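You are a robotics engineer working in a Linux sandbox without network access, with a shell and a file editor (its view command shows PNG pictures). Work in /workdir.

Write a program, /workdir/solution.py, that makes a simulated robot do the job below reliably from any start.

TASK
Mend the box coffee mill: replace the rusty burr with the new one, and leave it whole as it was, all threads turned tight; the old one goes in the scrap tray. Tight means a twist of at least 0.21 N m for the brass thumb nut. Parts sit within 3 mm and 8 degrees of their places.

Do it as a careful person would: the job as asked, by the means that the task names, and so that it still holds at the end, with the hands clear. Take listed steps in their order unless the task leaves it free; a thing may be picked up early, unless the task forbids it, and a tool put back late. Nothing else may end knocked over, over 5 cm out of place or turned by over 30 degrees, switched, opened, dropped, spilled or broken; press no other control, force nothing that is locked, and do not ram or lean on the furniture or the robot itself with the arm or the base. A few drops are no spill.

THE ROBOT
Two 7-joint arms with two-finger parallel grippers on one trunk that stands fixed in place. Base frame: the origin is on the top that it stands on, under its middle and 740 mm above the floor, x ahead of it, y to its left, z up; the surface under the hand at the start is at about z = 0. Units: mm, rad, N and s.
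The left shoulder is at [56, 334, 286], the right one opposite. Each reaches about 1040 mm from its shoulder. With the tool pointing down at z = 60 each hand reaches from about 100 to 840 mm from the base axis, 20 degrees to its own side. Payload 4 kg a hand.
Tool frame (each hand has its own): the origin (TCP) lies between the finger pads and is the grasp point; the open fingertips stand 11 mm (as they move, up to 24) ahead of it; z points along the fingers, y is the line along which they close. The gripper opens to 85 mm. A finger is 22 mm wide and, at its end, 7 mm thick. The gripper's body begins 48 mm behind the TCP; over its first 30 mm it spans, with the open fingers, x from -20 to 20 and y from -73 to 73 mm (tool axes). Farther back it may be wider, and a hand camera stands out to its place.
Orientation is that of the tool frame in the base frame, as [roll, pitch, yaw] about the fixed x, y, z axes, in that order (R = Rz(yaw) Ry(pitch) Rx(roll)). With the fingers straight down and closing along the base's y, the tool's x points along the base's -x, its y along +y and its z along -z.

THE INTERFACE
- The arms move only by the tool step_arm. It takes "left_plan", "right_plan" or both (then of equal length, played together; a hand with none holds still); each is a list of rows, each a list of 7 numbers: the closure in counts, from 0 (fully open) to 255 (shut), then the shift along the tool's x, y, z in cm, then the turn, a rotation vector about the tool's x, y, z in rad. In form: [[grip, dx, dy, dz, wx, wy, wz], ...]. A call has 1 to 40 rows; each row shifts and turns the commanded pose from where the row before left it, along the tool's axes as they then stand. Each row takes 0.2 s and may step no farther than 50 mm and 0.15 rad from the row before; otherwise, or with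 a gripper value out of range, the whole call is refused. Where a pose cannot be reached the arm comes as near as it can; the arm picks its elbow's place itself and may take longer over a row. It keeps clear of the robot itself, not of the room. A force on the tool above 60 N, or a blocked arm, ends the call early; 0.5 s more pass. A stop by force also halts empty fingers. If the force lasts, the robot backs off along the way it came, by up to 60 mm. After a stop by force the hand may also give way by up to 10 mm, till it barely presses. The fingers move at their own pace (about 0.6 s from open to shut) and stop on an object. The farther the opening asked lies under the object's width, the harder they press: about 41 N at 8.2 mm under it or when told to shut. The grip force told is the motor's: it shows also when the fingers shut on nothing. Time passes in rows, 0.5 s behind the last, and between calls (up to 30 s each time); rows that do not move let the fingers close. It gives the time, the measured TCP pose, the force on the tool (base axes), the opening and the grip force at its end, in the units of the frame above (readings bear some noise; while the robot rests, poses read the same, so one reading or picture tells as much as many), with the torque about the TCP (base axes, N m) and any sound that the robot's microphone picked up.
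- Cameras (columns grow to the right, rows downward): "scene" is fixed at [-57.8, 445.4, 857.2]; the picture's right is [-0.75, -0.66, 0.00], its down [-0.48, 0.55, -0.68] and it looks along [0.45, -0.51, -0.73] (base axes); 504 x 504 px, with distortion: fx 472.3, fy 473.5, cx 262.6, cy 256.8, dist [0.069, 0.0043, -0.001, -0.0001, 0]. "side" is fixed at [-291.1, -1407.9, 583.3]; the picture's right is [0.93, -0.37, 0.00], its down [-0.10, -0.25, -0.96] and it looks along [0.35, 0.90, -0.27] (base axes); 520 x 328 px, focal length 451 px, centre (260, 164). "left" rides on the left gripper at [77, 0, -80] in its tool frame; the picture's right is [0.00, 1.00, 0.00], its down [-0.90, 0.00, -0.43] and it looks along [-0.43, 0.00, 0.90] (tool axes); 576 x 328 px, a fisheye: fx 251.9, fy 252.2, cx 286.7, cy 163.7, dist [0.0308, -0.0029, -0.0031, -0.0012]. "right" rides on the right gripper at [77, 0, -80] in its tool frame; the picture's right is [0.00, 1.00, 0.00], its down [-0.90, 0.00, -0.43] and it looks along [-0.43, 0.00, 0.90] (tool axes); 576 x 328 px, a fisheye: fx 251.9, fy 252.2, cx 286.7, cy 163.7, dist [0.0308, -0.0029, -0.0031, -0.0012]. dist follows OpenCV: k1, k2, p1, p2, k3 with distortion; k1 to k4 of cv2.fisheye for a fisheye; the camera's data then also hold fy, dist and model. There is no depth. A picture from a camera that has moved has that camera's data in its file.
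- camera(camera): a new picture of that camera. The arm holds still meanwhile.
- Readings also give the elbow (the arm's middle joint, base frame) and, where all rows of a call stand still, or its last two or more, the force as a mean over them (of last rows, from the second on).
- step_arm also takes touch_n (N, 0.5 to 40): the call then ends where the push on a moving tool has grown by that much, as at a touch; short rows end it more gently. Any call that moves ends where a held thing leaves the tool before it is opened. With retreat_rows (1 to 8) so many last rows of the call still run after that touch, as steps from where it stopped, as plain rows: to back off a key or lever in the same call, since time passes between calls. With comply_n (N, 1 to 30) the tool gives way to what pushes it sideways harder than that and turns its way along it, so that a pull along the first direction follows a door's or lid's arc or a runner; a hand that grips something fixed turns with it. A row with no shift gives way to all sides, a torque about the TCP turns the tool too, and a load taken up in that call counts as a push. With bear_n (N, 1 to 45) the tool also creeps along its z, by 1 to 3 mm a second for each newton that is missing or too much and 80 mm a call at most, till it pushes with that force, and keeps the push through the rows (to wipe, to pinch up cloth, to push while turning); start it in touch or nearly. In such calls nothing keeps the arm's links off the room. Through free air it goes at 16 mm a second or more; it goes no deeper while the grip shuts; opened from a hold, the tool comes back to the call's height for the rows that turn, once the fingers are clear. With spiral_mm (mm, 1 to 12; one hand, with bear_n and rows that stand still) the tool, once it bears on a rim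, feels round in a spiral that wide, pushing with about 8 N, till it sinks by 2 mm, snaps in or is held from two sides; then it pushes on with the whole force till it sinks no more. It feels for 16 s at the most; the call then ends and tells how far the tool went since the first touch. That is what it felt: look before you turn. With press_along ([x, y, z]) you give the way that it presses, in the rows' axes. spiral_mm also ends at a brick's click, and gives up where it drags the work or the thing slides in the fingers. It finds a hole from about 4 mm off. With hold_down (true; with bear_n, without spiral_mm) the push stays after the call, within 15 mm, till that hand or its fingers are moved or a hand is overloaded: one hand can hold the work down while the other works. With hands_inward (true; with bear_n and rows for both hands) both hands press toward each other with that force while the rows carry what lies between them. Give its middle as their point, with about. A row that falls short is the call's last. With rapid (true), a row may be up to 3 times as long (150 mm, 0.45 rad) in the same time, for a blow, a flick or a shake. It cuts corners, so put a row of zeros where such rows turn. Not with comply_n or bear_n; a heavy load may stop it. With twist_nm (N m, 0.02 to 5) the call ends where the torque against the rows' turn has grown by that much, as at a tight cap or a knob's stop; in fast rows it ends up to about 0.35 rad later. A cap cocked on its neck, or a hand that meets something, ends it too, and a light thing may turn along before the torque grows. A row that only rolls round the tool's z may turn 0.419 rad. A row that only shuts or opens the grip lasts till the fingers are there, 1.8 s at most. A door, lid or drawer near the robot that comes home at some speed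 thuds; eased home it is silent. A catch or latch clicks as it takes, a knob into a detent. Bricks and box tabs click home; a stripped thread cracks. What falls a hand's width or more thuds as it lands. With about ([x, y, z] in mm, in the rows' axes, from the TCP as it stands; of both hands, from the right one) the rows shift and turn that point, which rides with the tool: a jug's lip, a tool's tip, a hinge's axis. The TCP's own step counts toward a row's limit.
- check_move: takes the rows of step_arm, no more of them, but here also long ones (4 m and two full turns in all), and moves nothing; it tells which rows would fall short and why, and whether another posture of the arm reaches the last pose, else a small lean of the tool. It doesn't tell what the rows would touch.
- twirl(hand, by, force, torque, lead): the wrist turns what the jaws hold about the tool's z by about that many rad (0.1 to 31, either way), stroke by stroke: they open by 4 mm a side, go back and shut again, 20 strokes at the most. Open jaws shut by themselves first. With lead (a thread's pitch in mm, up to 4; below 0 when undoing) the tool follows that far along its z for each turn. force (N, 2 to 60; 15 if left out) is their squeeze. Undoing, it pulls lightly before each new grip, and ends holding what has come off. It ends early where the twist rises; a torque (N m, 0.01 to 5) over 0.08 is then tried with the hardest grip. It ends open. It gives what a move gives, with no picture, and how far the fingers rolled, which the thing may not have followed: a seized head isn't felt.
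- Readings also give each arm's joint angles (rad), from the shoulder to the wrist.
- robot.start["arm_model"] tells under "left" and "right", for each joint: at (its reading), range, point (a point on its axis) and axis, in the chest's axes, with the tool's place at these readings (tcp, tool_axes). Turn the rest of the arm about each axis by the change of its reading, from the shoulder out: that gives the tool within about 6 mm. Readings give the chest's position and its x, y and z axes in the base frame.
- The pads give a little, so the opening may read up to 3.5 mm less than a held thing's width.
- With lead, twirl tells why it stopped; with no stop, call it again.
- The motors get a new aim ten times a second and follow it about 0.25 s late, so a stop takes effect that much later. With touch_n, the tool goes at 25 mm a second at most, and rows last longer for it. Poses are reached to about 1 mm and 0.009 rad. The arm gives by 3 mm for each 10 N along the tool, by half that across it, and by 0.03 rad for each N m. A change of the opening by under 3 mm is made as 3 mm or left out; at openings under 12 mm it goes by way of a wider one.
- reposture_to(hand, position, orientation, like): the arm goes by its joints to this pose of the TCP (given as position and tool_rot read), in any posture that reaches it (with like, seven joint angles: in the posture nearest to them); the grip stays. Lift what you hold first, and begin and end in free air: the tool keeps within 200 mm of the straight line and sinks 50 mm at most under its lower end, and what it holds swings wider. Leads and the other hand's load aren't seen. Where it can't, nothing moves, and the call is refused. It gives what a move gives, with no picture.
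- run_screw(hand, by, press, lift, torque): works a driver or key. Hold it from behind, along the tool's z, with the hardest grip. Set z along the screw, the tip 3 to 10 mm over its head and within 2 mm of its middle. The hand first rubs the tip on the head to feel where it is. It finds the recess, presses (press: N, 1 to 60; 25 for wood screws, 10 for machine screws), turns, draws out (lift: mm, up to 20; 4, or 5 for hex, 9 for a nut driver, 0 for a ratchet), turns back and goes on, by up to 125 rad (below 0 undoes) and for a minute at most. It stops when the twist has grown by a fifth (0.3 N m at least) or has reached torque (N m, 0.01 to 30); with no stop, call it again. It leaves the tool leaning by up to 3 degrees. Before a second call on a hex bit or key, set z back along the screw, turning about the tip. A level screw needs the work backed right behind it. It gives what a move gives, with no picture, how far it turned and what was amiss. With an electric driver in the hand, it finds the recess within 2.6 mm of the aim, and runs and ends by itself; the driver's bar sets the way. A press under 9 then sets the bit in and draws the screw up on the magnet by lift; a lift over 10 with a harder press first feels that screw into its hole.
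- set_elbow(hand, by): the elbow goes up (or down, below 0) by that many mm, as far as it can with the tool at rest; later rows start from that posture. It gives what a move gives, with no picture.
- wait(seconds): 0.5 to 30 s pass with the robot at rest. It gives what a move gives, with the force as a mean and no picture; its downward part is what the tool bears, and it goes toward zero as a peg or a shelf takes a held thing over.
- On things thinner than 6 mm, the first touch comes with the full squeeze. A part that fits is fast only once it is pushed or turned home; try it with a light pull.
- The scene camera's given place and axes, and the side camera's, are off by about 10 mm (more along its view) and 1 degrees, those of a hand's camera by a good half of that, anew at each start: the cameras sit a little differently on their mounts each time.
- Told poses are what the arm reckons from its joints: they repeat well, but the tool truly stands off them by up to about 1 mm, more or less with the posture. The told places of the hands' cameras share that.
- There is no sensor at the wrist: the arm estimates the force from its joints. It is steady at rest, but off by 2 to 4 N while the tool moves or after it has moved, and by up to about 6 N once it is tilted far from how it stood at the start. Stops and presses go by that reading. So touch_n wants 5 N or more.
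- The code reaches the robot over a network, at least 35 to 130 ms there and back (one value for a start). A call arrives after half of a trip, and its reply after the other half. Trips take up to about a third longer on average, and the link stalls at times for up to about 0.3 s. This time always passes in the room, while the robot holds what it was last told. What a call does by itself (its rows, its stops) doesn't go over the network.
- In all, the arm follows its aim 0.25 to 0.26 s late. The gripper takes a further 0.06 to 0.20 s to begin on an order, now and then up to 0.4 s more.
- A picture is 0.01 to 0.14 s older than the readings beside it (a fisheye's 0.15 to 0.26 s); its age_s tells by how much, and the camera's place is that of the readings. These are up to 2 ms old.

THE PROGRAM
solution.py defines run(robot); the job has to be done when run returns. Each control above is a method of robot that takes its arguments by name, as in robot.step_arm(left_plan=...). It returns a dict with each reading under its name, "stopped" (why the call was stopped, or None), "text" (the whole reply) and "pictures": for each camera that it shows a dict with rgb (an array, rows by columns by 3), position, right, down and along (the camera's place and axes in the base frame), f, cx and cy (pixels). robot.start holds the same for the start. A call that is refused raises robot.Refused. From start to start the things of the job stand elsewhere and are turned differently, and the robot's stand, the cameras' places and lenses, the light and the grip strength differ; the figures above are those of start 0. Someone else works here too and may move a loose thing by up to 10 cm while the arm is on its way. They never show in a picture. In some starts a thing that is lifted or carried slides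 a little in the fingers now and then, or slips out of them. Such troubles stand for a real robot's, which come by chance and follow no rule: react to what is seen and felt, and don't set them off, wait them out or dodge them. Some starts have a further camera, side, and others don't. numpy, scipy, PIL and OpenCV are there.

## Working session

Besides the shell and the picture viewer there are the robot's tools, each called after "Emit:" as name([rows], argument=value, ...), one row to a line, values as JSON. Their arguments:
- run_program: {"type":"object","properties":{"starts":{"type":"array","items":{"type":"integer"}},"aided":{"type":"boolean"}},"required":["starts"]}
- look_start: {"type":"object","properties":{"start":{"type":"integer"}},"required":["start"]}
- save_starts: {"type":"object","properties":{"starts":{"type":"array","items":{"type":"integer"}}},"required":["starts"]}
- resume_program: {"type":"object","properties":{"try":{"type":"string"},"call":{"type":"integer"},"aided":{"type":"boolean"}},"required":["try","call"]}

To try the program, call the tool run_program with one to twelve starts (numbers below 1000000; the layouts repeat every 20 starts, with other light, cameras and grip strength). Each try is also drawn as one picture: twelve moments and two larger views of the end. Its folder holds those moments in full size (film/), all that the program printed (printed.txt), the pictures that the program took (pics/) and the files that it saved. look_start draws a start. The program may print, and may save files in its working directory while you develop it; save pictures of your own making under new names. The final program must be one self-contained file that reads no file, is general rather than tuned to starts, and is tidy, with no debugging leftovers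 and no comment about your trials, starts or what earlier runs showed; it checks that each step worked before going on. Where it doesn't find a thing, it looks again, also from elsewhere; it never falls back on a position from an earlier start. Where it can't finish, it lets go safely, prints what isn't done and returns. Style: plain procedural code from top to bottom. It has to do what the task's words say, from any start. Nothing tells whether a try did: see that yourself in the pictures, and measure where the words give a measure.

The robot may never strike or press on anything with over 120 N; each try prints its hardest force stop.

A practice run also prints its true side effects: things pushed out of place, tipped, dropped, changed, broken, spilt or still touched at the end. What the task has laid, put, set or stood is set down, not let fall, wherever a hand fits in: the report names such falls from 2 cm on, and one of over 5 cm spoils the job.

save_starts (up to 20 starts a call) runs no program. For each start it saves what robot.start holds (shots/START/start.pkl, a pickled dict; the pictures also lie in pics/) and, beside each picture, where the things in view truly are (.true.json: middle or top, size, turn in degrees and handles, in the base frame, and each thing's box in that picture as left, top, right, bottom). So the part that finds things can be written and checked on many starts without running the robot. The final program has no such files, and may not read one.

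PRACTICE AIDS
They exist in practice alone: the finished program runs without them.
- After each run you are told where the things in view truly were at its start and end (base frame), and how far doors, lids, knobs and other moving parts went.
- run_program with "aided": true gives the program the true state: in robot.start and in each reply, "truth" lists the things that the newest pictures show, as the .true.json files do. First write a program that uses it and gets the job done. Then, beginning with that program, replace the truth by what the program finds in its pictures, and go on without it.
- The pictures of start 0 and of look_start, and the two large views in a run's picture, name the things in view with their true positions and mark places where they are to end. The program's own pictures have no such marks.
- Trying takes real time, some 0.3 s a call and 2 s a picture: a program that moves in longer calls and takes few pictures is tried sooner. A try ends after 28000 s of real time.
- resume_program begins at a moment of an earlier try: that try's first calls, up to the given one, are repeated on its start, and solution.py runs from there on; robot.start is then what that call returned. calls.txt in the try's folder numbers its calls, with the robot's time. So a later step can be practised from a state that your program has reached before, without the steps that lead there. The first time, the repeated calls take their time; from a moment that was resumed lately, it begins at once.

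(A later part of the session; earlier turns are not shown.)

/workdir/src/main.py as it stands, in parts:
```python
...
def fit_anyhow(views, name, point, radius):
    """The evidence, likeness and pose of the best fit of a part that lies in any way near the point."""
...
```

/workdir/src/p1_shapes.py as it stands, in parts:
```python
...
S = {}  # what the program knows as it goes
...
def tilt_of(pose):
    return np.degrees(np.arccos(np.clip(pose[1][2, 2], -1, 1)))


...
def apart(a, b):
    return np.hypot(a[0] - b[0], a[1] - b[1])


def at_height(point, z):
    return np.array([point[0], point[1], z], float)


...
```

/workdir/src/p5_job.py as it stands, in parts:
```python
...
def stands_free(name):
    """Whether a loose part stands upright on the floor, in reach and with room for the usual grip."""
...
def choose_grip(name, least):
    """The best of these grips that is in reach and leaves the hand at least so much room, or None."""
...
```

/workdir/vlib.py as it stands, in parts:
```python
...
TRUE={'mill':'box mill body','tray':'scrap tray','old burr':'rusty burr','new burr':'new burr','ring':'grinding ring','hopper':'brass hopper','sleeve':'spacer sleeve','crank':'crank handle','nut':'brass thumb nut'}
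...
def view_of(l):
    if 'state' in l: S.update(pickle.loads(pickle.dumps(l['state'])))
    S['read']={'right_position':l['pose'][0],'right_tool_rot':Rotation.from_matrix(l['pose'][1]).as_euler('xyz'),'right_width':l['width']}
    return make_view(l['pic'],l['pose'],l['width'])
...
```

```bash
cd /workdir && sed -n 1,330p src/p5_job.py
```

```text
# ---------------------------------------------------------------- taking and putting parts

OVER_BOARD = 58.0  # a foot at this height clears whatever lies on the board
OVER_SHAFT = SHAFT_TOP + 16


def foot_offset(name):
    """Where a part's foot is in the tool frame when it is held as meant."""
    part = PARTS[name]
    return tool_axes(0, part['lean']).T @ [-part['back'], 0, -part['up']]


def wide(width):
    return min(width + 16, 85)


def easy_yaw(name):
    """The yaw at which the wrist has most room to take a part."""
    return -60 if PARTS[name]['lean'] else -90


def take_hold(name):
    (position, axes), pose = tool_pose(), S['at'].pop(name)
    S.update(held=name, held_width=S['read']['right_width'], grasp=(axes.T @ (pose[0] - position), axes.T @ pose[1]))
    if name in S['stack']:
        S['stack'].remove(name)


def seize(name, width, doubt=3):
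    """Shut the fingers on a part. Tells whether they stopped at its width; if not, they open again."""
    opening = S['opening']
    if abs(set_opening(width - doubt - 6) - width) > doubt:
        set_opening(opening)
        return False
    take_hold(name)
    return True


def let_go():
    S['at'][S['held']], S['held'] = held_pose(), None
    set_opening(min(S['held_width'] + 9, 85))


def check_grasp(view):
    """Measure how the held part sits in the fingers. Tells whether it is upright and where it was gripped."""
    shape, (position, axes), before = SHAPES[S['held']], tool_pose(), held_pose()
    sideways = axes[:, 1]
    freedom = np.array([[*0.7 * sideways, 0, 0, 0], [*1.5 * np.cross(sideways, UP), 0, 0, 0], [0, 0, 0, 0, 0, 3],
                        [0, 0, 1.5, 0, 0, 0], [0, 0, 0, *2 * sideways]])
    fits = [refine([view], shape, (before[0] - drop * UP, before[1]), freedom[:count], reaches=(5, 4, 3, 2, 1.5))
            for drop, count in ((0, 4), (0, 5), (4, 5), (8, 5))]
    scores = [likeness(view, shape, fit) - doubt for fit, doubt in zip(fits, (0, 0.07, 0.09, 0.11))]
    if max(scores) < 0.3:
        return False
    pose = fits[np.argmax(scores)]
    S['grasp'] = axes.T @ (pose[0] - position), axes.T @ pose[1]
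    return tilt_of(pose) < 6 and apart(pose[0], before[0]) < 6


def carry(point, yaw, lean):
    travel(*tool_at(point, yaw, lean, S['grasp'][0]))


def lower(point, force):
    """Bring the held part's foot down to a point till it touches. Gives how far above the point it stopped."""
    for _ in range(3):
        before = held_pose()[0][2]
        straight(tool_at(point - 7 * UP, S['yaw'], S['lean'], S['grasp'][0])[0], 5, touch_n=force)
        height = held_pose()[0][2]
        if height < point[2] + 2 or height > before - 1:
            break
    return height - point[2]


def free_spot(wanted, lean, avoid):
    """A place on the board and a yaw of the hand with room for the held part, as near as may be."""
    name, near, hand = S['held'], held_pose()[0], hand_points(wide(S['held_width']))
    outline = placed(S['grasp'], all_edges(SHAPES[name], spacing=8)[0])
    points = np.array([[x, y, BOARD_TOP] for x in np.arange(120, 700, 15) for y in np.arange(-400, 380, 15)])
    points = points[on_board(points, 30 + PARTS[name]['width'] / 2)]
    points = sorted(points, key=lambda point: apart(point, near) + 0.3 * point[1])
    bulky = [pose[0] for other, pose in S['at'].items() if other in ('new burr', 'ring')]  # the hand leans to take them
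    for margin in (29, 18, 6):
        for point in points:
            if room(point[None] + 10 * UP) < min(margin + 10, 29) or any(apart(point, other) < 50 for other in avoid):
                continue
            for yaw in hand_yaws(point, wanted, 30)[:12 if lean > 50 or margin < 29 else 2]:
                axes = tool_axes(yaw, lean)
                position = at_height(point - axes @ S['grasp'][0], BOARD_TOP - (outline @ axes.T)[:, 2].min())
                part = placed((position, axes), outline)
                if (all(reachable(position + rise * UP, yaw, lean) for rise in (0, 170)) and on_board(part, 25).all()
                        and all(np.linalg.norm(part - foot, axis=1).min() > 2.7 * margin for foot in bulky)
                        and room_above(part, least=margin) > margin
                        and room_above(placed((position, axes), hand), least=margin / 2) > margin / 2):
                    return position, yaw
    raise Stuck(f'there is no room to put the {name} down')


def put_down(wanted, lean):
    """Set the held part on a free spot of the board with the tool at about this yaw and this lean, and lift the hand off."""
    avoid = []
    for _ in range(4):
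        position, yaw = free_spot(wanted, lean, avoid)
        foot = held_pose((position, tool_axes(yaw, lean)))[0]
        travel(position + (OVER_BOARD - BOARD_TOP) * UP, yaw, lean)
        if lower(foot, 6) < 10:
            let_go()
            straight(S['aim'][0] + (OVER_BOARD - BOARD_TOP) * UP, 30)
            return
        avoid.append(foot)
        straight(position + (OVER_BOARD - BOARD_TOP) * UP, 15)
    raise Stuck(f"something is in the way wherever the {S['held']} is put down")


def usual_yaw(name, barred=()):
    """The yaw at which to take an upright part; the crank is taken along its arm."""
    part, (foot, axes) = PARTS[name], S['at'][name]
    if name == 'crank':
        spin = heading(S['at']['mill'][1][:, 0]) + S['headings'][name] - heading(axes[:, 0])
        yaws = sorted(hand_yaws(foot, heading(axes[:, 0]), 180), key=lambda yaw: abs(wrap(yaw + spin + 110)))
    else:
        yaws = hand_yaws(foot, easy_yaw(name))
    yaws = [yaw for yaw in yaws if all(abs(yaw - other) > 15 for other in barred)] or yaws
    return best_yaw(foot, yaws, part['lean'], foot_offset(name), wide(part['width']), name)


def stands_free(name):
    """Whether a loose part stands upright on the floor, in reach and with room for the usual grip."""
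    part, pose = PARTS[name], S['at'][name]
    if tilt_of(pose) > 14 or pose[0][2] > floor_under(pose[0]) + 4.5:
        return False
    try:
        position, yaw, lean = tool_at(pose[0], usual_yaw(name), part['lean'], foot_offset(name))
    except Stuck:
        return False
    return room_above(placed((position, tool_axes(yaw, lean)), hand_points(wide(part['width']))), name) > 2


def approach(name, barred):
    """Hover over a part, ready to take it, and look. Tells whether it stands just below the hand."""
    part, (foot, axes) = PARTS[name], S['at'][name]
    if name not in S['stack'] and not stands_free(name):
        recover(name)
        return False
    height = max(OVER_SHAFT - 10, foot[2] + 30) if name in S['stack'] else OVER_BOARD
    S['opening'] = wide(part['width'])
    travel(*tool_at(at_height(foot, height), usual_yaw(name, barred), part['lean'], foot_offset(name)))
    view = look()
    if name in S['stack'] and not check_mill(view):
        return False
    if not (check_on_shaft(view, name, axes) if name in S['stack'] else recognise(view, name, (foot, axes), 25)):
        recover(name)
        return False
    swing = wrap(heading(S['at'][name][1][:, 0]) - heading(axes[:, 0])) if name == 'crank' else 0
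    return apart(S['at'][name][0], foot) < 8 and abs(swing) < 10


def descend(position):
    """Lower the open hand gently. Tells whether it got there."""
    for _ in range(3):
        if straight(position, 5, touch_n=10) or tool_pose()[0][2] < position[2] + 2:
            break
    return tool_pose()[0][2] < position[2] + 3


def pick_up(name):
    """Take a part from the shaft or the board and lift it clear."""
    part, barred = PARTS[name], []
    for _ in range(12):
        if not approach(name, barred):
            continue
        (foot, axes), hover, on_shaft = S['at'][name], S['aim'][0], name in S['stack']
        yaw = S['yaw'] + (wrap(heading(axes[:, 0]) - S['yaw'], 180) if name == 'crank' else 0)
        position = tool_at(foot, yaw, part['lean'], foot_offset(name))[0]
        move((at_height(position, hover[2]), yaw, part['lean'], 20))
        if descend(position) and seize(name, part['width']):
            if on_shaft:
                draw_off()
            else:
                straight(at_height(S['aim'][0], hover[2]), 12)
            return
        straight(at_height(S['aim'][0], hover[2]), 20)
        barred.append(yaw)
        if len(barred) % 2 == 0:
            recover(name)
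    raise Stuck(f'the {name} could not be taken')


def draw_off():
    """Slide the held part up the shaft, stopping if it binds, so that the mill isn't dragged along."""
    for _ in range(5):
        if straight(S['aim'][0] + (OVER_SHAFT - held_pose(S['aim'])[0][2]) * UP, 5, touch_n=12):
            return
    raise Stuck(f"the {S['held']} binds on the shaft")


def check_set_down(name):
    if not recognise(look(), name, S['at'][name], 15):
        recover(name)


def set_aside(name, wanted=None):
    put_down(S['yaw'] if wanted is None else wanted, PARTS[name]['lean'])
    check_set_down(name)
    return name not in S['stack']


def is_scrapped(name):
    middle = placed(S['at'][name], middle_of(name))
    return name == 'old burr' and in_tray(middle, 8) and middle[2] < TRAY_FLOOR + 19


def scrap(name):
    """Set the held part down in the middle of the tray."""
    lean = PARTS[name]['lean']
    for _ in range(4):
        middle = at_height(S['at']['tray'][0], TRAY_FLOOR)
        yaw = best_yaw(middle, hand_yaws(middle, easy_yaw(name)), lean, S['grasp'][0], S['held_width'] + 9)
        carry(at_height(middle, OVER_BOARD), yaw, lean)
        score, pose = search(look(), SHAPES['tray'], S['at']['tray'], 15, (0,), in_hand())
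        if score < 0.3:
            seek(spot_tray, 'tray')
            continue
        S['at']['tray'] = at_height(pose[0], BOARD_TOP), pose[1]
        if apart(pose[0], middle) < 6 and lower(middle, 6) < 10:
            let_go()
            straight(S['aim'][0] + (OVER_BOARD - BOARD_TOP) * UP, 30)
            check_set_down(name)
            return is_scrapped(name)
    raise Stuck(f'the {name} could not be set down in the tray')


def line_up(name, yaw):
    """Bring the held part up to the shaft and look at both. Tells whether the part sits well in the fingers."""
    lean = PARTS[name]['lean']
    aside = -60 * tool_axes(yaw, 0)[:, 0] if lean else 0  # from straight above, the part would hide the mill
    for _ in range(4):
        carry(at_height(S['at']['mill'][0] + aside, OVER_SHAFT), yaw, lean)
        view = look()
        if not check_grasp(view):
            return False
        if check_mill(view):
            return True
    raise Stuck('the mill does not stay in its place')


def spin_needed(name):
    """How far the hand has to turn to give the crank or the hopper the heading that it had on the mill."""
    if name not in S['headings']:
        return 0.0
    return wrap(heading(S['at']['mill'][1][:, 0]) + S['headings'][name] - heading(held_pose()[1][:, 0]))


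def slide_on(name):
    """Lower the held part over the shaft onto its seat, let go and check how it sits."""
    lean, seat = PARTS[name]['lean'], at_height(S['at']['mill'][0], PARTS[name]['seat'])
    if name in S['headings']:
        wanted = wrap(S['yaw'] + spin_needed(name) + 110) - 110
        yaws = hand_yaws(seat, wanted, 120 if name == 'hopper' else 360)
    else:
        yaws = hand_yaws(seat, easy_yaw(name))
    if not yaws:
        set_aside(name, 10)
        return False
    if not check_grasp(look()) or not line_up(name, best_yaw(seat, yaws, lean, S['grasp'][0], wide(S['held_width']))):
        set_aside(name)
        return False
    seat = at_height(S['at']['mill'][0], PARTS[name]['seat'])
    yaw = S['yaw'] + np.clip(wrap(spin_needed(name), 120), -15, 15)
    move(*[(*tool_at(at_height(seat, z), yaw, lean, S['grasp'][0]), 12) for z in (OVER_SHAFT, SHAFT_TOP + 8)])
    for force in (8, 10, 14):
        short = lower(seat, force)
        if short < 5:
            break
        if short + seat[2] > SHAFT_TOP - 8:
            send([STILL] * 2, bear_n=8, spiral_mm=5, press_along=list(map(float, S['aim'][1].T @ -UP)))
            seat = at_height(held_pose()[0], seat[2])
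    else:
        draw_off()
        set_aside(name)
        return False
    if name == 'ring':  # it has play round the burr
        straight(S['aim'][0] + at_height(seat - held_pose()[0], 0), 5, touch_n=10)
    let_go()
    S['stack'].append(name)
    straight(S['aim'][0] + (OVER_SHAFT + 2 - seat[2]) * UP, 30)
    view = look()
    return check_mill(view) and check_on_shaft(view, name, S['at'][name][1]) and apart(S['at'][name][0], S['at']['mill'][0]) < 2.2


def bring(name, put):
    """Take a part and put it somewhere, again if it slips out or doesn't end up right."""
    for attempt in range(8):
        try:
            if S['held'] != name:
                pick_up(name)
            if put(name):
                return
            if attempt % 2 and not S['held']:
                recover(name)
        except Slipped:
            print(f'The {name} slipped out of the fingers.')
            recover(name)
            if is_scrapped(name) or (put is set_aside and name not in S['stack']):
                return
    raise Stuck(f'the {name} could not be brought to its place')


# ---------------------------------------------------------------- righting a part that has fallen

def holds(name):
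    """Ways to hold a part: the point between the pads and their line, in its own frame, and the width there."""
    middle, across_it = middle_of(name), None
    if name == 'crank':
        return [(np.array([0, 0, 8]), across_it, 22), (np.array([63.7, 0, 22]), across_it, 20)]
    if name == 'hopper':
        return [(np.array([0, 0, 31]), across_it, 79)]
    return [(middle, across_it, PARTS[name]['width'] - 1), (middle, UP, 2 * middle[2])]


def righting_lean(name, grasp, hand):
    """The lean at which to set down a part so held, and what speaks against it: the tilt left and the hand in the way."""
    leans = np.arange(-30, 71, 5)
    ups = np.stack([np.sin(np.radians(leans)), 0 * leans, -np.cos(np.radians(leans))])
    upright = grasp[1][:, 2] @ ups
    tilts = np.degrees(np.arccos(np.clip(abs(upright) if name == 'sleeve' else upright, -1, 1)))
    drops = (placed(grasp, S['outline']) @ ups).min(axis=0) - (hand @ ups).min(axis=0)
    faults = tilts + 0.05 * abs(leans) + 8 * np.maximum(drops - 2, 0)
```

```bash
cd /workdir && sed -n 331,800p src/p5_job.py; cat src/tail.py; cat src/drops.py
```

```text
    return leans[faults.argmin()], faults.min()


def rescue_grips(name):
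    """The grips on a part however it lies, as (fault, position, yaw, lean, width, lean to set it down), the best first."""
    foot, axes = S['at'][name]
    grips, S['outline'] = [], all_edges(SHAPES[name])[0]
    for point, endwise, width in holds(name):
        point, hand = foot + axes @ point, hand_points(width)
        for yaw in hand_yaws(point, -90):
            slant = np.degrees(np.arcsin(min(abs(tool_axes(yaw, 0)[:, 1] @ axes[:, 2]), 1)))
            slant = slant if endwise is None else 90 - slant
            for lean, aside, depth in product((-25, -10, 5, 25, 45, 60), (0, -6, 6), (11, 7, 3)) if slant < 21 else ():
                position, tool = tool_at(point, yaw, lean, [aside, 0, fingertip(width) - depth])[0], tool_axes(yaw, lean)
                if (hand @ tool[2]).min() + position[2] > floor_under(point) + 1.5:
                    righted, fault = righting_lean(name, (tool.T @ (foot - position), tool.T @ axes), hand)
                    fault += slant + abs(aside) + 1.5 * (11 - depth) + 0.1 * abs(lean) + 0.02 * abs(yaw + 90)
                    grips.append((fault, position, yaw, lean, width, righted))
    return sorted(grips, key=lambda grip: grip[0])


def choose_grip(name, least):
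    """The best of these grips that is in reach and leaves the hand at least so much room, or None."""
    hands, best = {}, (np.inf, None)
    for fault, position, yaw, lean, width, righted in rescue_grips(name):
        if fault > best[0]:
            break
        if reachable(position, yaw, lean) and reachable(position + 60 * UP, yaw, lean):
            for opening in (min(width + 14, 85), min(width + 7, 85)):
                if opening not in hands:
                    hands[opening] = hand_points(opening)
                hand = placed((position, tool_axes(yaw, lean)), hands[opening])
                gap = room_above(hand, name, least=least)
                if gap > least and distance(SHAPES[name], S['at'][name], hand).min() > 0:
                    fault_here = fault + 8 * max(4 - gap, 0) + 5 * (opening < width + 8)
                    best = min(best, (fault_here, (position, yaw, lean, width, opening, righted)), key=lambda entry: entry[0])
    return best[1]


def rescue(name, least):
    """Take a part however it lies and set it on a free spot, upright or nearer to it. Tells whether it found a grip."""
    pose = S['at'][name]
    on_shaft = apart(pose[0], S['at']['mill'][0]) < 6 and tilt_of(pose) < 30 and pose[0][2] < SHAFT_TOP
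    covered_over = not on_shaft and room_above(placed(pose, all_edges(SHAPES[name])[0]) + 10 * UP, name) < least - 3
    grip = None if covered_over else choose_grip(name, least)
    if grip is None:
        return False
    position, yaw, lean, width, S['opening'], righted = grip
    travel(position + 50 * UP, yaw, lean)
    if descend(position) and seize(name, width, 6):
        if on_shaft:
            bore = pose[0] + 7 * pose[1][:, 2]
            move((*tool_at(bore, yaw, righted, tool_axes(yaw, lean).T @ (bore - position)), 5), touch_n=15)
            draw_off()
        else:
            straight(position + 50 * UP, 5, touch_n=20)
        put_down(yaw, righted)
    return True


def recover(name):
    """Find a part that has gone astray and stand it up on the board, taking off and putting back what is in the way."""
    stack = [part for part in S['stack'] if part != name]
    for _ in range(10):
        straight(at_height(S['aim'][0], max(S['aim'][0][2], 215 if apart(S['aim'][0], S['at']['mill'][0]) < 120 else 90)), 20)
        hunt(name)
        if name in S['stack'] or is_scrapped(name) or stands_free(name):
            break
        buried = len(S['stack']) > 1 and apart(S['at'][name][0], S['at']['mill'][0]) < 110
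        try:
            if not rescue(name, 1.0 if buried else -3.0):
                if not buried:
                    raise Stuck(f'the hand cannot get at the {name}')
                bring(S['stack'][-1], set_aside)
        except Slipped:
            print(f'The {name} slipped out of the fingers.')
    else:
        raise Stuck(f'the {name} could not be stood up')
    if 'new burr' in stack:
        for part in stack[len(S['stack']):]:
            bring(part, slide_on)


# ---------------------------------------------------------------- the thumb nut

PITCH = 1.2
STROKE = 5.6  # rad
TIGHT = 0.21  # N m


def at_nut(height, yaw):
    return tool_at(at_height(S['at']['mill'][0], height), yaw, 0, foot_offset('nut'))


def grip_nut():
    if abs(set_opening(PARTS['nut']['width'] - 9) - PARTS['nut']['width']) > 3:
        raise Stuck('the nut is not between the fingers')


def new_grip(height, yaw):
    """Ease off, open, roll back to the start of a stroke and grip the nut again at this height."""
    move((*at_nut(height, S['yaw']), 10), touch_n=30)
    set_opening(PARTS['nut']['width'] + 10)
    roll(np.radians(S['yaw'] - yaw))
    trim_aim()
    move((*at_nut(height, yaw), 10))
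    grip_nut()


def bear(depth):
    """Aim deeper by so many mm, or higher below 0. Gives how far the hand rose."""
    before = tool_pose()[0][2]
    send([[0, 0, depth / 10, 0, 0, 0]])
    return tool_pose()[0][2] - before


def unscrew_nut():
    """Turn the nut off stroke by stroke under a light pull, and end holding it."""
    S['first_yaw'] = heading(S['at']['mill'][0] - SHOULDER) - 30 - np.degrees(STROKE)
    S['opening'], height = wide(PARTS['nut']['width']), PARTS['nut']['seat']
    for _ in range(4):
        travel(*at_nut(OVER_SHAFT + 4, S['first_yaw']))
        if check_mill(look()):
            break
    move((*at_nut(height, S['first_yaw']), 5), touch_n=10)
    grip_nut()
    for stroke in range(14):
        before = tool_pose()[0][2]
        bear(-3.5 if stroke else 3.5)  # while the nut is tight, bearing down keeps the mill from turning along
        roll(-STROKE)
        height += PITCH * STROKE / (2 * np.pi)
        loose = stroke and (tool_pose()[0][2] > before + 2.2 or S['read']['right_contact_force'][2] > -3.5)
        if loose and tool_pose()[0][2] + bear(-3) > before + 3.8:
            S['strokes'], S['seats']['nut'] = stroke, height
            S['at']['nut'] = tool_pose()[0] - PARTS['nut']['up'] * UP, np.eye(3)
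            take_hold('nut')
            return
        new_grip(height, S['first_yaw'])
    raise Stuck('the nut does not come off')


def start_nut(name):
    """Set the held nut on the shaft and turn it by a stroke. Tells whether its thread has taken."""
    last_yaw = S['first_yaw'] + np.degrees(STROKE)
    if not check_grasp(look()) or not line_up(name, -90):
        set_aside(name)
        return False
    roll(np.radians(S['yaw'] - last_yaw))
    middle = S['at']['mill'][0]
    move((*tool_at(at_height(middle, SHAFT_TOP + 5), last_yaw, 0, S['grasp'][0]), 10))
    if lower(at_height(middle, S['seats'][name]), 6) > 3:
        send([STILL] * 2, bear_n=8, spiral_mm=4)
    bear(2.2)
    roll(STROKE, twist_nm=0.7)
    if bear(S['aim'][0][2] - tool_pose()[0][2] - 3.5) > 1.5:
        draw_off()
        roll(np.radians(S['yaw'] + 90))
        return False
    S['at'][name], S['held'] = held_pose(), None
    S['stack'].append(name)
    return True


def is_tight(twists, stroke_done):
    """Whether the twist stands well over what was read while the nut ran free, or stays over it as the pads slip."""
    over = np.array(twists) - np.median(twists[:16])
    return min(over[-2:]) > 2 * TIGHT or (stroke_done and np.mean(over[-8:]) > 0.8 * TIGHT and max(over[-16:]) > 1.4 * TIGHT)


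def tighten_nut():
    """Run the nut down as many strokes as it surely took, then go on in small steps till it is tight."""
    last_yaw, twists = S['first_yaw'] + np.degrees(STROKE), []
    for stroke in range(1, S['strokes'] + 4):
        new_grip(max(S['seats']['nut'] - stroke * PITCH * STROKE / (2 * np.pi), PARTS['nut']['seat']), last_yaw)
        twists.append(S['read']['right_torque'][2])
        if stroke < S['strokes'] and roll(STROKE, twist_nm=0.5):
            continue
        bear(4)  # bearing down keeps the mill from turning along
        while S['yaw'] > S['first_yaw'] + 5 and not is_tight(twists, False):
            roll(0.2 if max(twists[-3:]) < np.median(twists) + 0.15 else 0.1)
            twists.append(S['read']['right_torque'][2])
        if is_tight(twists, True):
            S['seats']['nut'] = PARTS['nut']['seat']
            set_opening(wide(PARTS['nut']['width']))
            straight(at_height(S['aim'][0], 225), 20)
            return
    raise Stuck('the nut does not get tight')


# ---------------------------------------------------------------- the job

def final_check():
    """Look the mill and the tray over, and name what is not as it should be."""
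    travel(at_height(S['at']['mill'][0], 225), -90, 0)
    view = look()
    check_mill(view)
    amiss = [name for name in ('nut', 'crank', 'hopper') if not check_on_shaft(view, name, S['at'][name][1])]
    view = look_down_on(S['at']['tray'][0], 260, -90)
    if not spot_tray(view):
        seek(spot_tray, 'tray')
        view = look_down_on(S['at']['tray'][0], 260, -90)
    if not recognise(view, 'old burr', S['at']['tray'], 35):
        hunt('old burr')
    if not is_scrapped('old burr'):
        amiss.append('old burr')
    if amiss:
        raise Stuck('not seen in place at the end: ' + ', '.join(amiss))


def withdraw():
    """Put down whatever is still held, open the hand and lift it clear."""
    try:
        if S['held']:
            put_down(S['yaw'], S['lean'])
    except (Stuck, Slipped, S['robot'].Refused):
        if S['held']:
            straight(S['aim'][0] - 200 * UP, 5, touch_n=6)
    S['held'] = None
    set_opening(wide(S['read']['right_width']))
    straight(at_height(S['aim'][0], max(S['aim'][0][2], 260)), 25)


def run(robot):
    S.update(robot=robot, read=robot.start, mount=np.zeros(6), at={}, held=None, opening=85, fixes=0, headings={},
             seats={name: part['seat'] for name, part in PARTS.items()},
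             stack=['old burr', 'ring', 'hopper', 'sleeve', 'crank', 'nut'], middle=np.array([310.0, -20, 0]), far_edge=440)
    S['aim'] = tool_pose()
    S.update(yaw=wrap(heading(S['aim'][1][:, 1]) - 90), lean=0.0)
    step = 'finding the things'
    try:
        park_left_arm()
        untwist()
        survey()
        step = 'taking the mill apart'
        unscrew_nut()
        bring('nut', set_aside)
        while len(S['stack']) > 1:
            bring(S['stack'][-1], set_aside)
        step = 'scrapping the old burr'
        bring('old burr', scrap)
        step = 'putting the mill together with the new burr'
        for name in ('new burr', 'ring', 'hopper', 'sleeve', 'crank'):
            bring(name, slide_on)
        step = 'tightening the nut'
        bring('nut', start_nut)
        tighten_nut()
        step = 'the last look'
        final_check()
        print('The mill is mended and the old burr lies in the scrap tray.')
    except (Stuck, Slipped, robot.Refused) as trouble:
        print(f'Not done, from {step} on: {trouble}')
    withdraw()


# ================= DEBUG TAIL =================
import pickle, time, traceback, functools
np.set_printoptions(precision=1, suppress=True, linewidth=200)
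TRUE={'mill':'box mill body','tray':'scrap tray','old burr':'rusty burr','new burr':'new burr','ring':'grinding ring','hopper':'brass hopper','sleeve':'spacer sleeve','crank':'crank handle','nut':'brass thumb nut'}
LOG=[]; TEXT=[]; T={}; STACK=[]; T0=time.time()
def note(*a, loud=False):
    line='[%.0f|%d] '%(S['read']['clock'],len(LOG)-1)+' '.join(str(np.round(x,2)) if isinstance(x,(float,np.floating)) else str(x) for x in a); TEXT.append(line)
    if loud: print(line[:170])
def true_foot(n):
    t=T.get(TRUE[n])
    if t is None: return None
    c=np.array(t['centre'],float); c[2]-=t['size'][2]/2
    if n=='crank': c-=14*turn('z',t['yaw'])[:,0]
    return c
def err(n,pose):
    t=T.get(TRUE[n])
    if t is None or pose is None: return '' if pose is None else '%s tilt %.0f h %.0f'%(pose[0],tilt_of(pose),heading(pose[1][:,0]))
    return 'err %s tilt %.0f/%.0f h %.0f/%.0f'%(pose[0]-true_foot(n),tilt_of(pose),t['tilt'],heading(pose[1][:,0]),t['yaw'])
def look():
    r=S['robot'].camera(camera='right'); pic=r['pictures']['right']
    now={t['name']:t for t in r.get('truth') or []}; T.update(now)
    LOG.append(dict(tag='/'.join(STACK[-2:]),cam='right',pic=pic,pose=tool_pose(),width=S['read']['right_width'],truth=now,clock=S['read']['clock'],
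        state=pickle.loads(pickle.dumps({k:v for k,v in S.items() if k not in('robot','read')}))))
    return make_view(pic,tool_pose(),S['read']['right_width'])
def traced(name,after=None,loud=False):
    f=globals()[name]
    @functools.wraps(f)
    def g(*a,**k):
        label=name+' '+' '.join(x for x in a if isinstance(x,str)); STACK.append(label) if after is None else None
        if after is None: note('>',label,loud=loud)
        try: r=f(*a,**k)
        finally:
            if after is None: STACK.pop()
        if after:
            x=after(r,*a)
            if len(x): note(label,*x,loud=name=='is_tight')
        elif r is not None: note('<',label,r)
        return r
    globals()[name]=g
for n in ('survey','unscrew_nut','approach','pick_up','set_aside','scrap','slide_on','line_up','start_nut','tighten_nut','final_check'): traced(n)
for n in ('recover','rescue','seek'): traced(n,loud=True)
for n in ('hunt','untwist','look_round','put_down'): traced(n)
traced('recognise',lambda r,v,n,*a:(r,likeness(v,SHAPES[n],S['at'][n],things(n)) if r else '',err(n,S['at'].get(n))))
traced('fit_anyhow',lambda r,v,n,p,*a:(p,r[0],r[1],placed(r[2],middle_of(n)) if r[2] else '','tilt %.0f h %.0f'%(tilt_of(r[2]),heading(r[2][1][:,2])) if r[2] else '','true',[T.get(TRUE[n],{}).get(k) for k in ('centre','tilt')]))
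traced('choose_grip',lambda r,n,l:(l,r))
traced('descend',lambda r,p:(r,tool_pose()[0]-p,S['read']['right_contact_force']))
traced('is_tight',lambda r,t,d:(r,np.round(np.array(t)*100).astype(int).tolist()) if d else ())
traced('check_mill',lambda r,v:(r,likeness(v,stack_shape(),S['at']['mill'],in_hand()),err('mill',S['at']['mill'])))
traced('check_on_shaft',lambda r,v,n,*a:(r,likeness(v,SHAPES[n],S['at'][n],things(n)) if n in S['at'] else '',err(n,S['at'].get(n))))
traced('check_grasp',lambda r,v:(r,likeness(v,SHAPES[S['held']],held_pose()),'off',tool_pose()[1]@(S['grasp'][0]-foot_offset(S['held'])),err(S['held'],held_pose())))
traced('calibrate',lambda r,v:(r,S['mount'][:3],np.degrees(S['mount'][3:])*10,err('mill',S['at']['mill'])))
traced('spot_tray',lambda r,v:(r,err('tray',S['at'].get('tray'))))
traced('strangers',lambda r,v:(np.array(r)[:6,:2].round().tolist() if r else [],))
traced('lower',lambda r,p,f:(r,S['read']['right_contact_force'],'xy',(held_pose()[0]-p)[:2]))
traced('seize',lambda r,n,*a:(r,S['read']['right_width'],S['read']['right_finger_force'],S['read']['right_contact_force'],'yaw',round(S['yaw'])))
traced('bear',lambda r,d:(d,r,S['read']['right_contact_force']))
traced('roll',lambda r,a:(a,r,'z',tool_pose()[0][2]-31,S['read']['right_contact_force'],S['read']['right_torque'],S['read']['right_joint angles'][6]))
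traced('free_spot',lambda r,*a:(r[0],r[1]))
traced('travel',lambda r,p,y,l:(p,round(y),round(l),'J',np.array(S['read']['right_joint angles'])))
_send=send
def send(rows,**k):
    try: return _send(rows,**k)
    finally:
        r=S['read']; notes=[l for l in r['text'].split('\n') if not l.startswith(('left','right_','chest','clock','right joints')) and 'changed by as much' not in l]
        if notes: note('NOTE',notes,r['right_position'],r['right_width'],r['right_contact_force'],loud='torque grew' not in str(notes) and sum('NOTE' in t for t in TEXT)<6)
_run=run
def run(robot):
    T.update({t['name']:t for t in robot.start.get('truth') or []})
    try: _run(robot)
    except Exception: traceback.print_exc(); TEXT.append(traceback.format_exc())
    finally:
        note('end real %.0f'%(time.time()-T0),loud=True)
        pickle.dump(LOG,open('log.pkl','wb')); open('trace.txt','w').write('\n'.join(TEXT)+'\n')

# ======== practice harness: drop parts near the mill and photograph them
def experiment(robot):
    S.update(robot=robot, read=robot.start, mount=np.zeros(6), at={}, held=None, opening=85, fixes=0, headings={},
             seats={name: part['seat'] for name, part in PARTS.items()},
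             stack=['old burr', 'ring', 'hopper', 'sleeve', 'crank', 'nut'], middle=np.array([310.0, -20, 0]), far_edge=440)
    S['aim'] = tool_pose()
    S.update(yaw=wrap(heading(S['aim'][1][:, 1]) - 90), lean=0.0)
    rng=np.random.default_rng(int(abs(sum(robot.start['left_position']))*10))
    park_left_arm(); survey()
    untwist(); note('untwisted',S['aim'][0],S['yaw'],np.array(S['read']['right_joint angles']))
    unscrew_nut()
    for name in ('nut','crank','sleeve','hopper','ring','old burr'):
        try:
            if S['held']!=name: pick_up(name)
            else: draw_off()
            r=rng.uniform(4,55); a=np.radians(rng.uniform(-170,-10))
            straight(S['aim'][0]+[r*np.cos(a),r*np.sin(a),0],20)
            S['at'][name],S['held']=held_pose(),None
            set_opening(85)
        except Slipped: r=-1
        last=S['at'].pop(name); S['last']=last; S['opening']=85
        straight(at_height(S['aim'][0],225),20)
        STACK.append('drop '+name)
        for yaw in (-20,-130,-240):
            travel(at_height(S['at']['mill'][0],220),yaw,0); look()
        STACK.pop()
        t=T[TRUE[name]]; c=np.array(t['centre'])-at_height(S['at']['mill'][0],0)
        print(name,'r=%.0f'%r,c.round(),'tilt',t['tilt'],'seen' if TRUE[name] in LOG[-1]['truth'] else 'unseen')
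        if np.hypot(*c[:2])<60 and c[2]>100 and name!='nut' or (name in('hopper','ring') and np.hypot(*c[:2])<70): break
_run=experiment
```

```bash
cd /workdir && cat vlib.py loc2.py dump.py; ls runs/019_start0 runs/020_start17; nproc
```

```text
import pickle,sys,glob,time
exec(open('/workdir/src/main.py').read())
np.set_printoptions(precision=2,suppress=True,linewidth=200)
from PIL import Image, ImageDraw
TRUE={'mill':'box mill body','tray':'scrap tray','old burr':'rusty burr','new burr':'new burr','ring':'grinding ring','hopper':'brass hopper','sleeve':'spacer sleeve','crank':'crank handle','nut':'brass thumb nut'}
def true_poses(T):
    out={}
    for n,t in TRUE.items():
        if t not in T or T[t]['tilt']>10: continue
        t=T[t]; c=np.array(t['centre'],float); c[2]-=t['size'][2]/2; R=turn('z',t['yaw'])
        if n=='crank': c-=14*R[:,0]
        if n=='hopper': R=turn('z',t['yaw']-90)
        out[n]=(c,R)
    return out
def view_of(l):
    if 'state' in l: S.update(pickle.loads(pickle.dumps(l['state'])))
    S['read']={'right_position':l['pose'][0],'right_tool_rot':Rotation.from_matrix(l['pose'][1]).as_euler('xyz'),'right_width':l['width']}
    return make_view(l['pic'],l['pose'],l['width'])
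def overlay(l,view,poses,scale=3,box=None,mask=False,text=None):
    rgb=l['pic']['rgb'].copy()
    if mask: rgb[view['clear']<0.5]//=2; rgb[view['clear']<0.5,2]+=60
    im=Image.fromarray(rgb); im=im.resize((int(im.width*scale),int(im.height*scale)),Image.BICUBIC); d=ImageDraw.Draw(im)
    for n,p in poses.items():
        pts,_=visible_edges(SHAPES[n],p,eye_of(view),[(SHAPES[k],q) for k,q in poses.items() if k!=n])
        for u,v in (project(view,pts@p[1].T+p[0])+0.5)*scale-0.5: d.rectangle([u-0.5,v-0.5,u+0.6,v+0.6] if scale>2 else [u,v,u,v],fill=(255,0,255))
    if box: im=im.crop([b*scale for b in box])
    if text: ImageDraw.Draw(im).text((2,2),text,fill=(255,255,0))
    return im
def sheet(ims,cols,out='/tmp/a.png'):
    w=max(i.width for i in ims);h=max(i.height for i in ims)
    W=Image.new('RGB',(w*cols,h*((len(ims)+cols-1)//cols)))
    for k,i in enumerate(ims): W.paste(i,((k%cols)*w,(k//cols)*h))
    W.save(out)
def fresh():
    S.update(mount=np.zeros(6),at={},held=None,headings={},seats={n:p['seat'] for n,p in PARTS.items()},stack=['old burr','ring','hopper','sleeve','crank','nut'],middle=np.array([310.,-20,0]),far_edge=440)
fresh()
from vlib import *
def show(tag,r,name,c,t0):
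    print(tag,'%.0fs ev %.0f like %.2f'%(time.time()-t0,r[0],r[1]),'err',(placed(r[2],middle_of(name))-c).round(),'tilt %.0f'%tilt_of(r[2]),flush=True)
mode=sys.argv[1]
for st in (0,1,2,6,8,9,10,11,13,18):
    L=pickle.load(open(f'runs/019_start{st}/log.pkl','rb'))
    for name in ('nut','crank','sleeve','hopper','ring','old burr'):
        ls=[l for l in L if l['tag'].endswith('drop '+name)]
        if len(ls)<3: continue
        vs=[view_of(l) for l in ls]; t=None
        for l in ls: t=l['truth'].get(TRUE[name],t)
        if t is None: continue
        c=np.array(t['centre']); m=S['at']['mill'][0]; t0=time.time()
        if mode=='true':
            show(f"{st} {name} {(c-at_height(m,0)).round()} tilt {t['tilt']}:",fit_anyhow(vs,name,m if apart(c,m)<40 else c+[8,-8,0],45),name,c,t0)
        else:
            if apart(c,m)>85: show(f'{st} absent {name} at mill',fit_anyhow(vs,name,m,45),name,at_height(m,0),t0)
            if name=='nut' and st<7 or name=='crank' and st>9:
                S['at'].pop('new burr'); t0=time.time()
                show(f'{st} absent new burr at {name}',fit_anyhow(vs,'new burr',c,45),'new burr',c,t0)
import pickle,sys,numpy as np
from PIL import Image, ImageDraw
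# dump.py log out cols scale idx...
L=pickle.load(open(sys.argv[1],'rb')); out=sys.argv[2]; cols=int(sys.argv[3]); sc=float(sys.argv[4])
idx=[int(i) for i in sys.argv[5:]] or range(len(L))
ims=[]
for i in idx:
    im=Image.fromarray(L[i]['pic']['rgb']); im=im.resize((int(im.width*sc),int(im.height*sc)),Image.BICUBIC)
    ImageDraw.Draw(im).text((3,3),'%d %s'%(i,L[i]['tag']),fill=(255,0,255)); ims.append(im)
w=max(i.width for i in ims);h=max(i.height for i in ims)
W=Image.new('RGB',(w*cols,h*((len(ims)+cols-1)//cols)))
for k,i in enumerate(ims): W.paste(i,((k%cols)*w,(k//cols)*h))
W.save(out)
runs/019_start0:
calls.txt
film
film.png
log.pkl
pics
printed.txt
solution.py
trace.txt

runs/020_start17:
calls.txt
film
film.png
log.pkl
pics
printed.txt
solution.py
trace.txt
2
```

```bash
cd /workdir && cat > cg.py <<'E'
from vlib import *
for st in map(int,sys.argv[1:]):
    L=pickle.load(open(f'runs/019_start{st}/log.pkl','rb'))
    for name in ('nut','crank','sleeve','hopper','ring','old burr'):
        ls=[l for l in L if l['tag'].endswith('drop '+name)]
        if len(ls)<3: continue
        vs=[view_of(l) for l in ls]; t=None
        for l in ls: t=l['truth'].get(TRUE[name],t)
        if t is None: continue
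        c=np.array(t['centre']); m=S['at']['mill'][0]
        import os
        key=f'/tmp/fit_{st}_{name}.pkl'
        if os.path.exists(key): r=pickle.load(open(key,'rb'))
        else:
            r=fit_anyhow(vs,name,m if apart(c,m)<40 else c+[8,-8,0],55); pickle.dump(r,open(key,'wb'))
        if r[2] is None or r[1]<0.4: print(st,name,'not seen',r[1]); continue
        S['at'][name]=r[2]; t0=time.time()
        free=stands_free(name)
        g=[choose_grip(name,l) for l in (1.0,-3.0)] if not free else None
        print(st,name,(c-at_height(m,0)).round(),'tilt',t['tilt'],'fit %.2f %.0f'%(r[1],tilt_of(r[2])),'free',free,'%.0fs'%(time.time()-t0),flush=True)
        if g:
            for x in g: print('     ',None if x is None else ((x[0]-c).round(),*x[1:]))
E
export OMP_NUM_THREADS=1; (python cg.py 0 1 2 6 8 > /tmp/cg1.txt 2>&1 &  python cg.py 9 10 11 13 18 > /tmp/cg2.txt 2>&1; wait); cat /tmp/cg1.txt /tmp/cg2.txt
```

```text
0 nut [-17.  -7. 113.] tilt 92 fit 0.68 91 free False 4s
      None
      (array([-10.,  -1.,  10.]), np.float64(10.0), -25, 27, 41, np.int64(65))
0 crank [-118. -101.   19.] tilt 90 fit 0.55 92 free False 3s
      (array([30., 38., 17.]), np.float64(-210.0), 25, 20, 34, np.int64(70))
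      (array([48., 22., 14.]), np.float64(-50.0), 60, 20, 27, np.int64(-30))
1 nut [-17. -10. 114.] tilt 92 fit 0.66 88 free False 2s
      None
      (array([ 3.,  1., 17.]), np.float64(-140.0), -10, 27, 41, np.int64(70))
1 crank [ 23. -24. 118.] tilt 151 fit 0.41 18 free False 1s
      (array([ 24., -53.,  22.]), np.float64(-60.0), 5, 20, 34, np.int64(-15))
      (array([ 24., -53.,  22.]), np.float64(-60.0), 5, 20, 34, np.int64(-15))
2 nut [ 18.  -7. 113.] tilt 90 fit 0.68 91 free False 4s
      None
      (array([ 2.,  0., 13.]), np.float64(-20.0), 5, 27, 34, np.int64(70))
2 crank [-87. -49.  19.] tilt 90 fit 0.57 106 free False 2s
      None
      (array([ 40., -29.,  20.]), np.float64(-140.0), 5, 20, 34, np.int64(70))
6 nut [ -31. -234.   22.] tilt 90 fit 0.71 49 free False 0s
      (array([ 0.,  1., 15.]), np.float64(-130.0), -10, 27, 41, np.int64(35))
      (array([ 0.,  1., 15.]), np.float64(-130.0), -10, 27, 41, np.int64(35))
6 crank [103.  -1.  19.] tilt 90 fit 0.62 94 free False 0s
      (array([ 10., -49.,  19.]), np.float64(20.0), -10, 20, 34, np.int64(70))
      (array([ 10., -49.,  19.]), np.float64(20.0), -10, 20, 34, np.int64(70))
6 sleeve [ 10. -73.  24.] tilt 119 fit 0.71 117 free False 1s
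      None
      (array([ 1., -1., 12.]), np.float64(-90.0), 5, 19, 33, np.int64(65))
6 hopper [  38. -109.   26.] tilt 180 fit 0.77 180 free False 1s
      (array([ 1.,  6., -2.]), np.float64(-90.0), 5, 79, 85, np.int64(70))
      (array([ 1.,  6., -2.]), np.float64(-90.0), 5, 79, 85, np.int64(70))
6 ring [114. -61.  21.] tilt 180 fit 0.82 180 free False 1s
      (array([ 4.,  6., 13.]), np.float64(-120.0), -25, 55, 69, np.int64(70))
      (array([ 4.,  6., 13.]), np.float64(-120.0), -25, 55, 69, np.int64(70))
6 old burr [ 18. -14.  78.] tilt 0 fit 0.64 13 free False 1s
      (array([ 5., -1., 12.]), np.float64(-20.0), 5, 36, 50, np.int64(20))
      (array([ 5., -1., 12.]), np.float64(-20.0), 5, 36, 50, np.int64(20))
8 nut [  1. -34. 145.] tilt 4 fit 0.66 11 free False 1s
      (array([ 2., -1., 13.]), np.float64(-80.0), 5, 27, 41, np.int64(0))
      (array([ 2., -1., 13.]), np.float64(-80.0), 5, 27, 41, np.int64(0))
9 nut [-20. -17. 136.] tilt 71 fit 0.58 70 free False 4s
      None
      (array([-3.,  3., 21.]), np.float64(-30.0), -10, 27, 41, np.int64(60))
9 crank [-119.  -92.   19.] tilt 90 fit 0.60 95 free False 1s
      (array([49.,  8., 16.]), np.float64(-90.0), 5, 20, 34, np.int64(70))
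      (array([49.,  8., 16.]), np.float64(-90.0), 5, 20, 34, np.int64(70))
10 nut [-20. -18. 136.] tilt 58 fit 0.49 126 free False 2s
      (array([-4.,  1., 20.]), np.float64(-180.0), -10, 27, 41, np.int64(70))
      (array([-4.,  1., 20.]), np.float64(-180.0), -10, 27, 41, np.int64(70))
10 crank not seen 0.37052635339736717
10 sleeve [  -2. -129.   18.] tilt 90 fit 0.64 89 free False 0s
      (array([ 1., -1., 17.]), np.float64(-260.0), -10, 19, 33, np.int64(70))
      (array([ 1., -1., 17.]), np.float64(-260.0), -10, 19, 33, np.int64(70))
10 hopper [ -44. -125.   27.] tilt 179 fit 0.68 180 free False 1s
      (array([ 0.,  3., -3.]), np.float64(-80.0), -10, 79, 85, np.int64(70))
      (array([ 0.,  3., -3.]), np.float64(-80.0), -10, 79, 85, np.int64(70))
10 ring [  26. -122.   29.] tilt 18 fit 0.76 17 free False 1s
      (array([-0.,  1.,  8.]), np.float64(30.0), -10, 55, 69, np.int64(5))
      (array([-0.,  1.,  8.]), np.float64(30.0), -10, 55, 69, np.int64(5))
10 old burr [-77. -63.  25.] tilt 20 fit 0.76 20 free False 1s
      (array([-1.,  1., 12.]), np.float64(0.0), -10, 36, 50, np.int64(10))
      (array([-1.,  1., 12.]), np.float64(0.0), -10, 36, 50, np.int64(10))
11 nut [-17.  -8. 114.] tilt 91 fit 0.68 87 free False 4s
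      None
      (array([ 2.,  2., 16.]), np.float64(-140.0), -10, 27, 41, np.int64(70))
11 crank [ -54. -129.   19.] tilt 90 fit 0.56 90 free False 0s
      (array([46., 24., 17.]), np.float64(-230.0), -25, 20, 34, np.int64(65))
      (array([46., 24., 17.]), np.float64(-230.0), -25, 20, 34, np.int64(65))
13 nut [ 17. -10. 114.] tilt 93 fit 0.64 90 free False 4s
      None
      (array([-6.,  5., 11.]), np.float64(-40.0), -10, 27, 41, np.int64(70))
13 crank [165. -19.  19.] tilt 88 fit 0.61 92 free False 1s
      (array([-17., -48.,  17.]), np.float64(-10.0), -10, 20, 34, np.int64(70))
      (array([-17., -48.,  17.]), np.float64(-10.0), -10, 20, 34, np.int64(70))
18 nut [ 24. -13. 136.] tilt 55 fit 0.64 60 free False 2s
      (array([ 9.,  2., 20.]), np.float64(-170.0), -10, 27, 41, np.int64(50))
      (array([ 9.,  2., 20.]), np.float64(-170.0), -10, 27, 41, np.int64(50))
18 crank [  59. -103.   19.] tilt 90 fit 0.59 87 free False 2s
      (array([-51.,  -0.,  18.]), np.float64(-110.0), 5, 20, 34, np.int64(-30))
      (array([-51.,  -0.,  18.]), np.float64(-110.0), 5, 20, 34, np.int64(-30))
```

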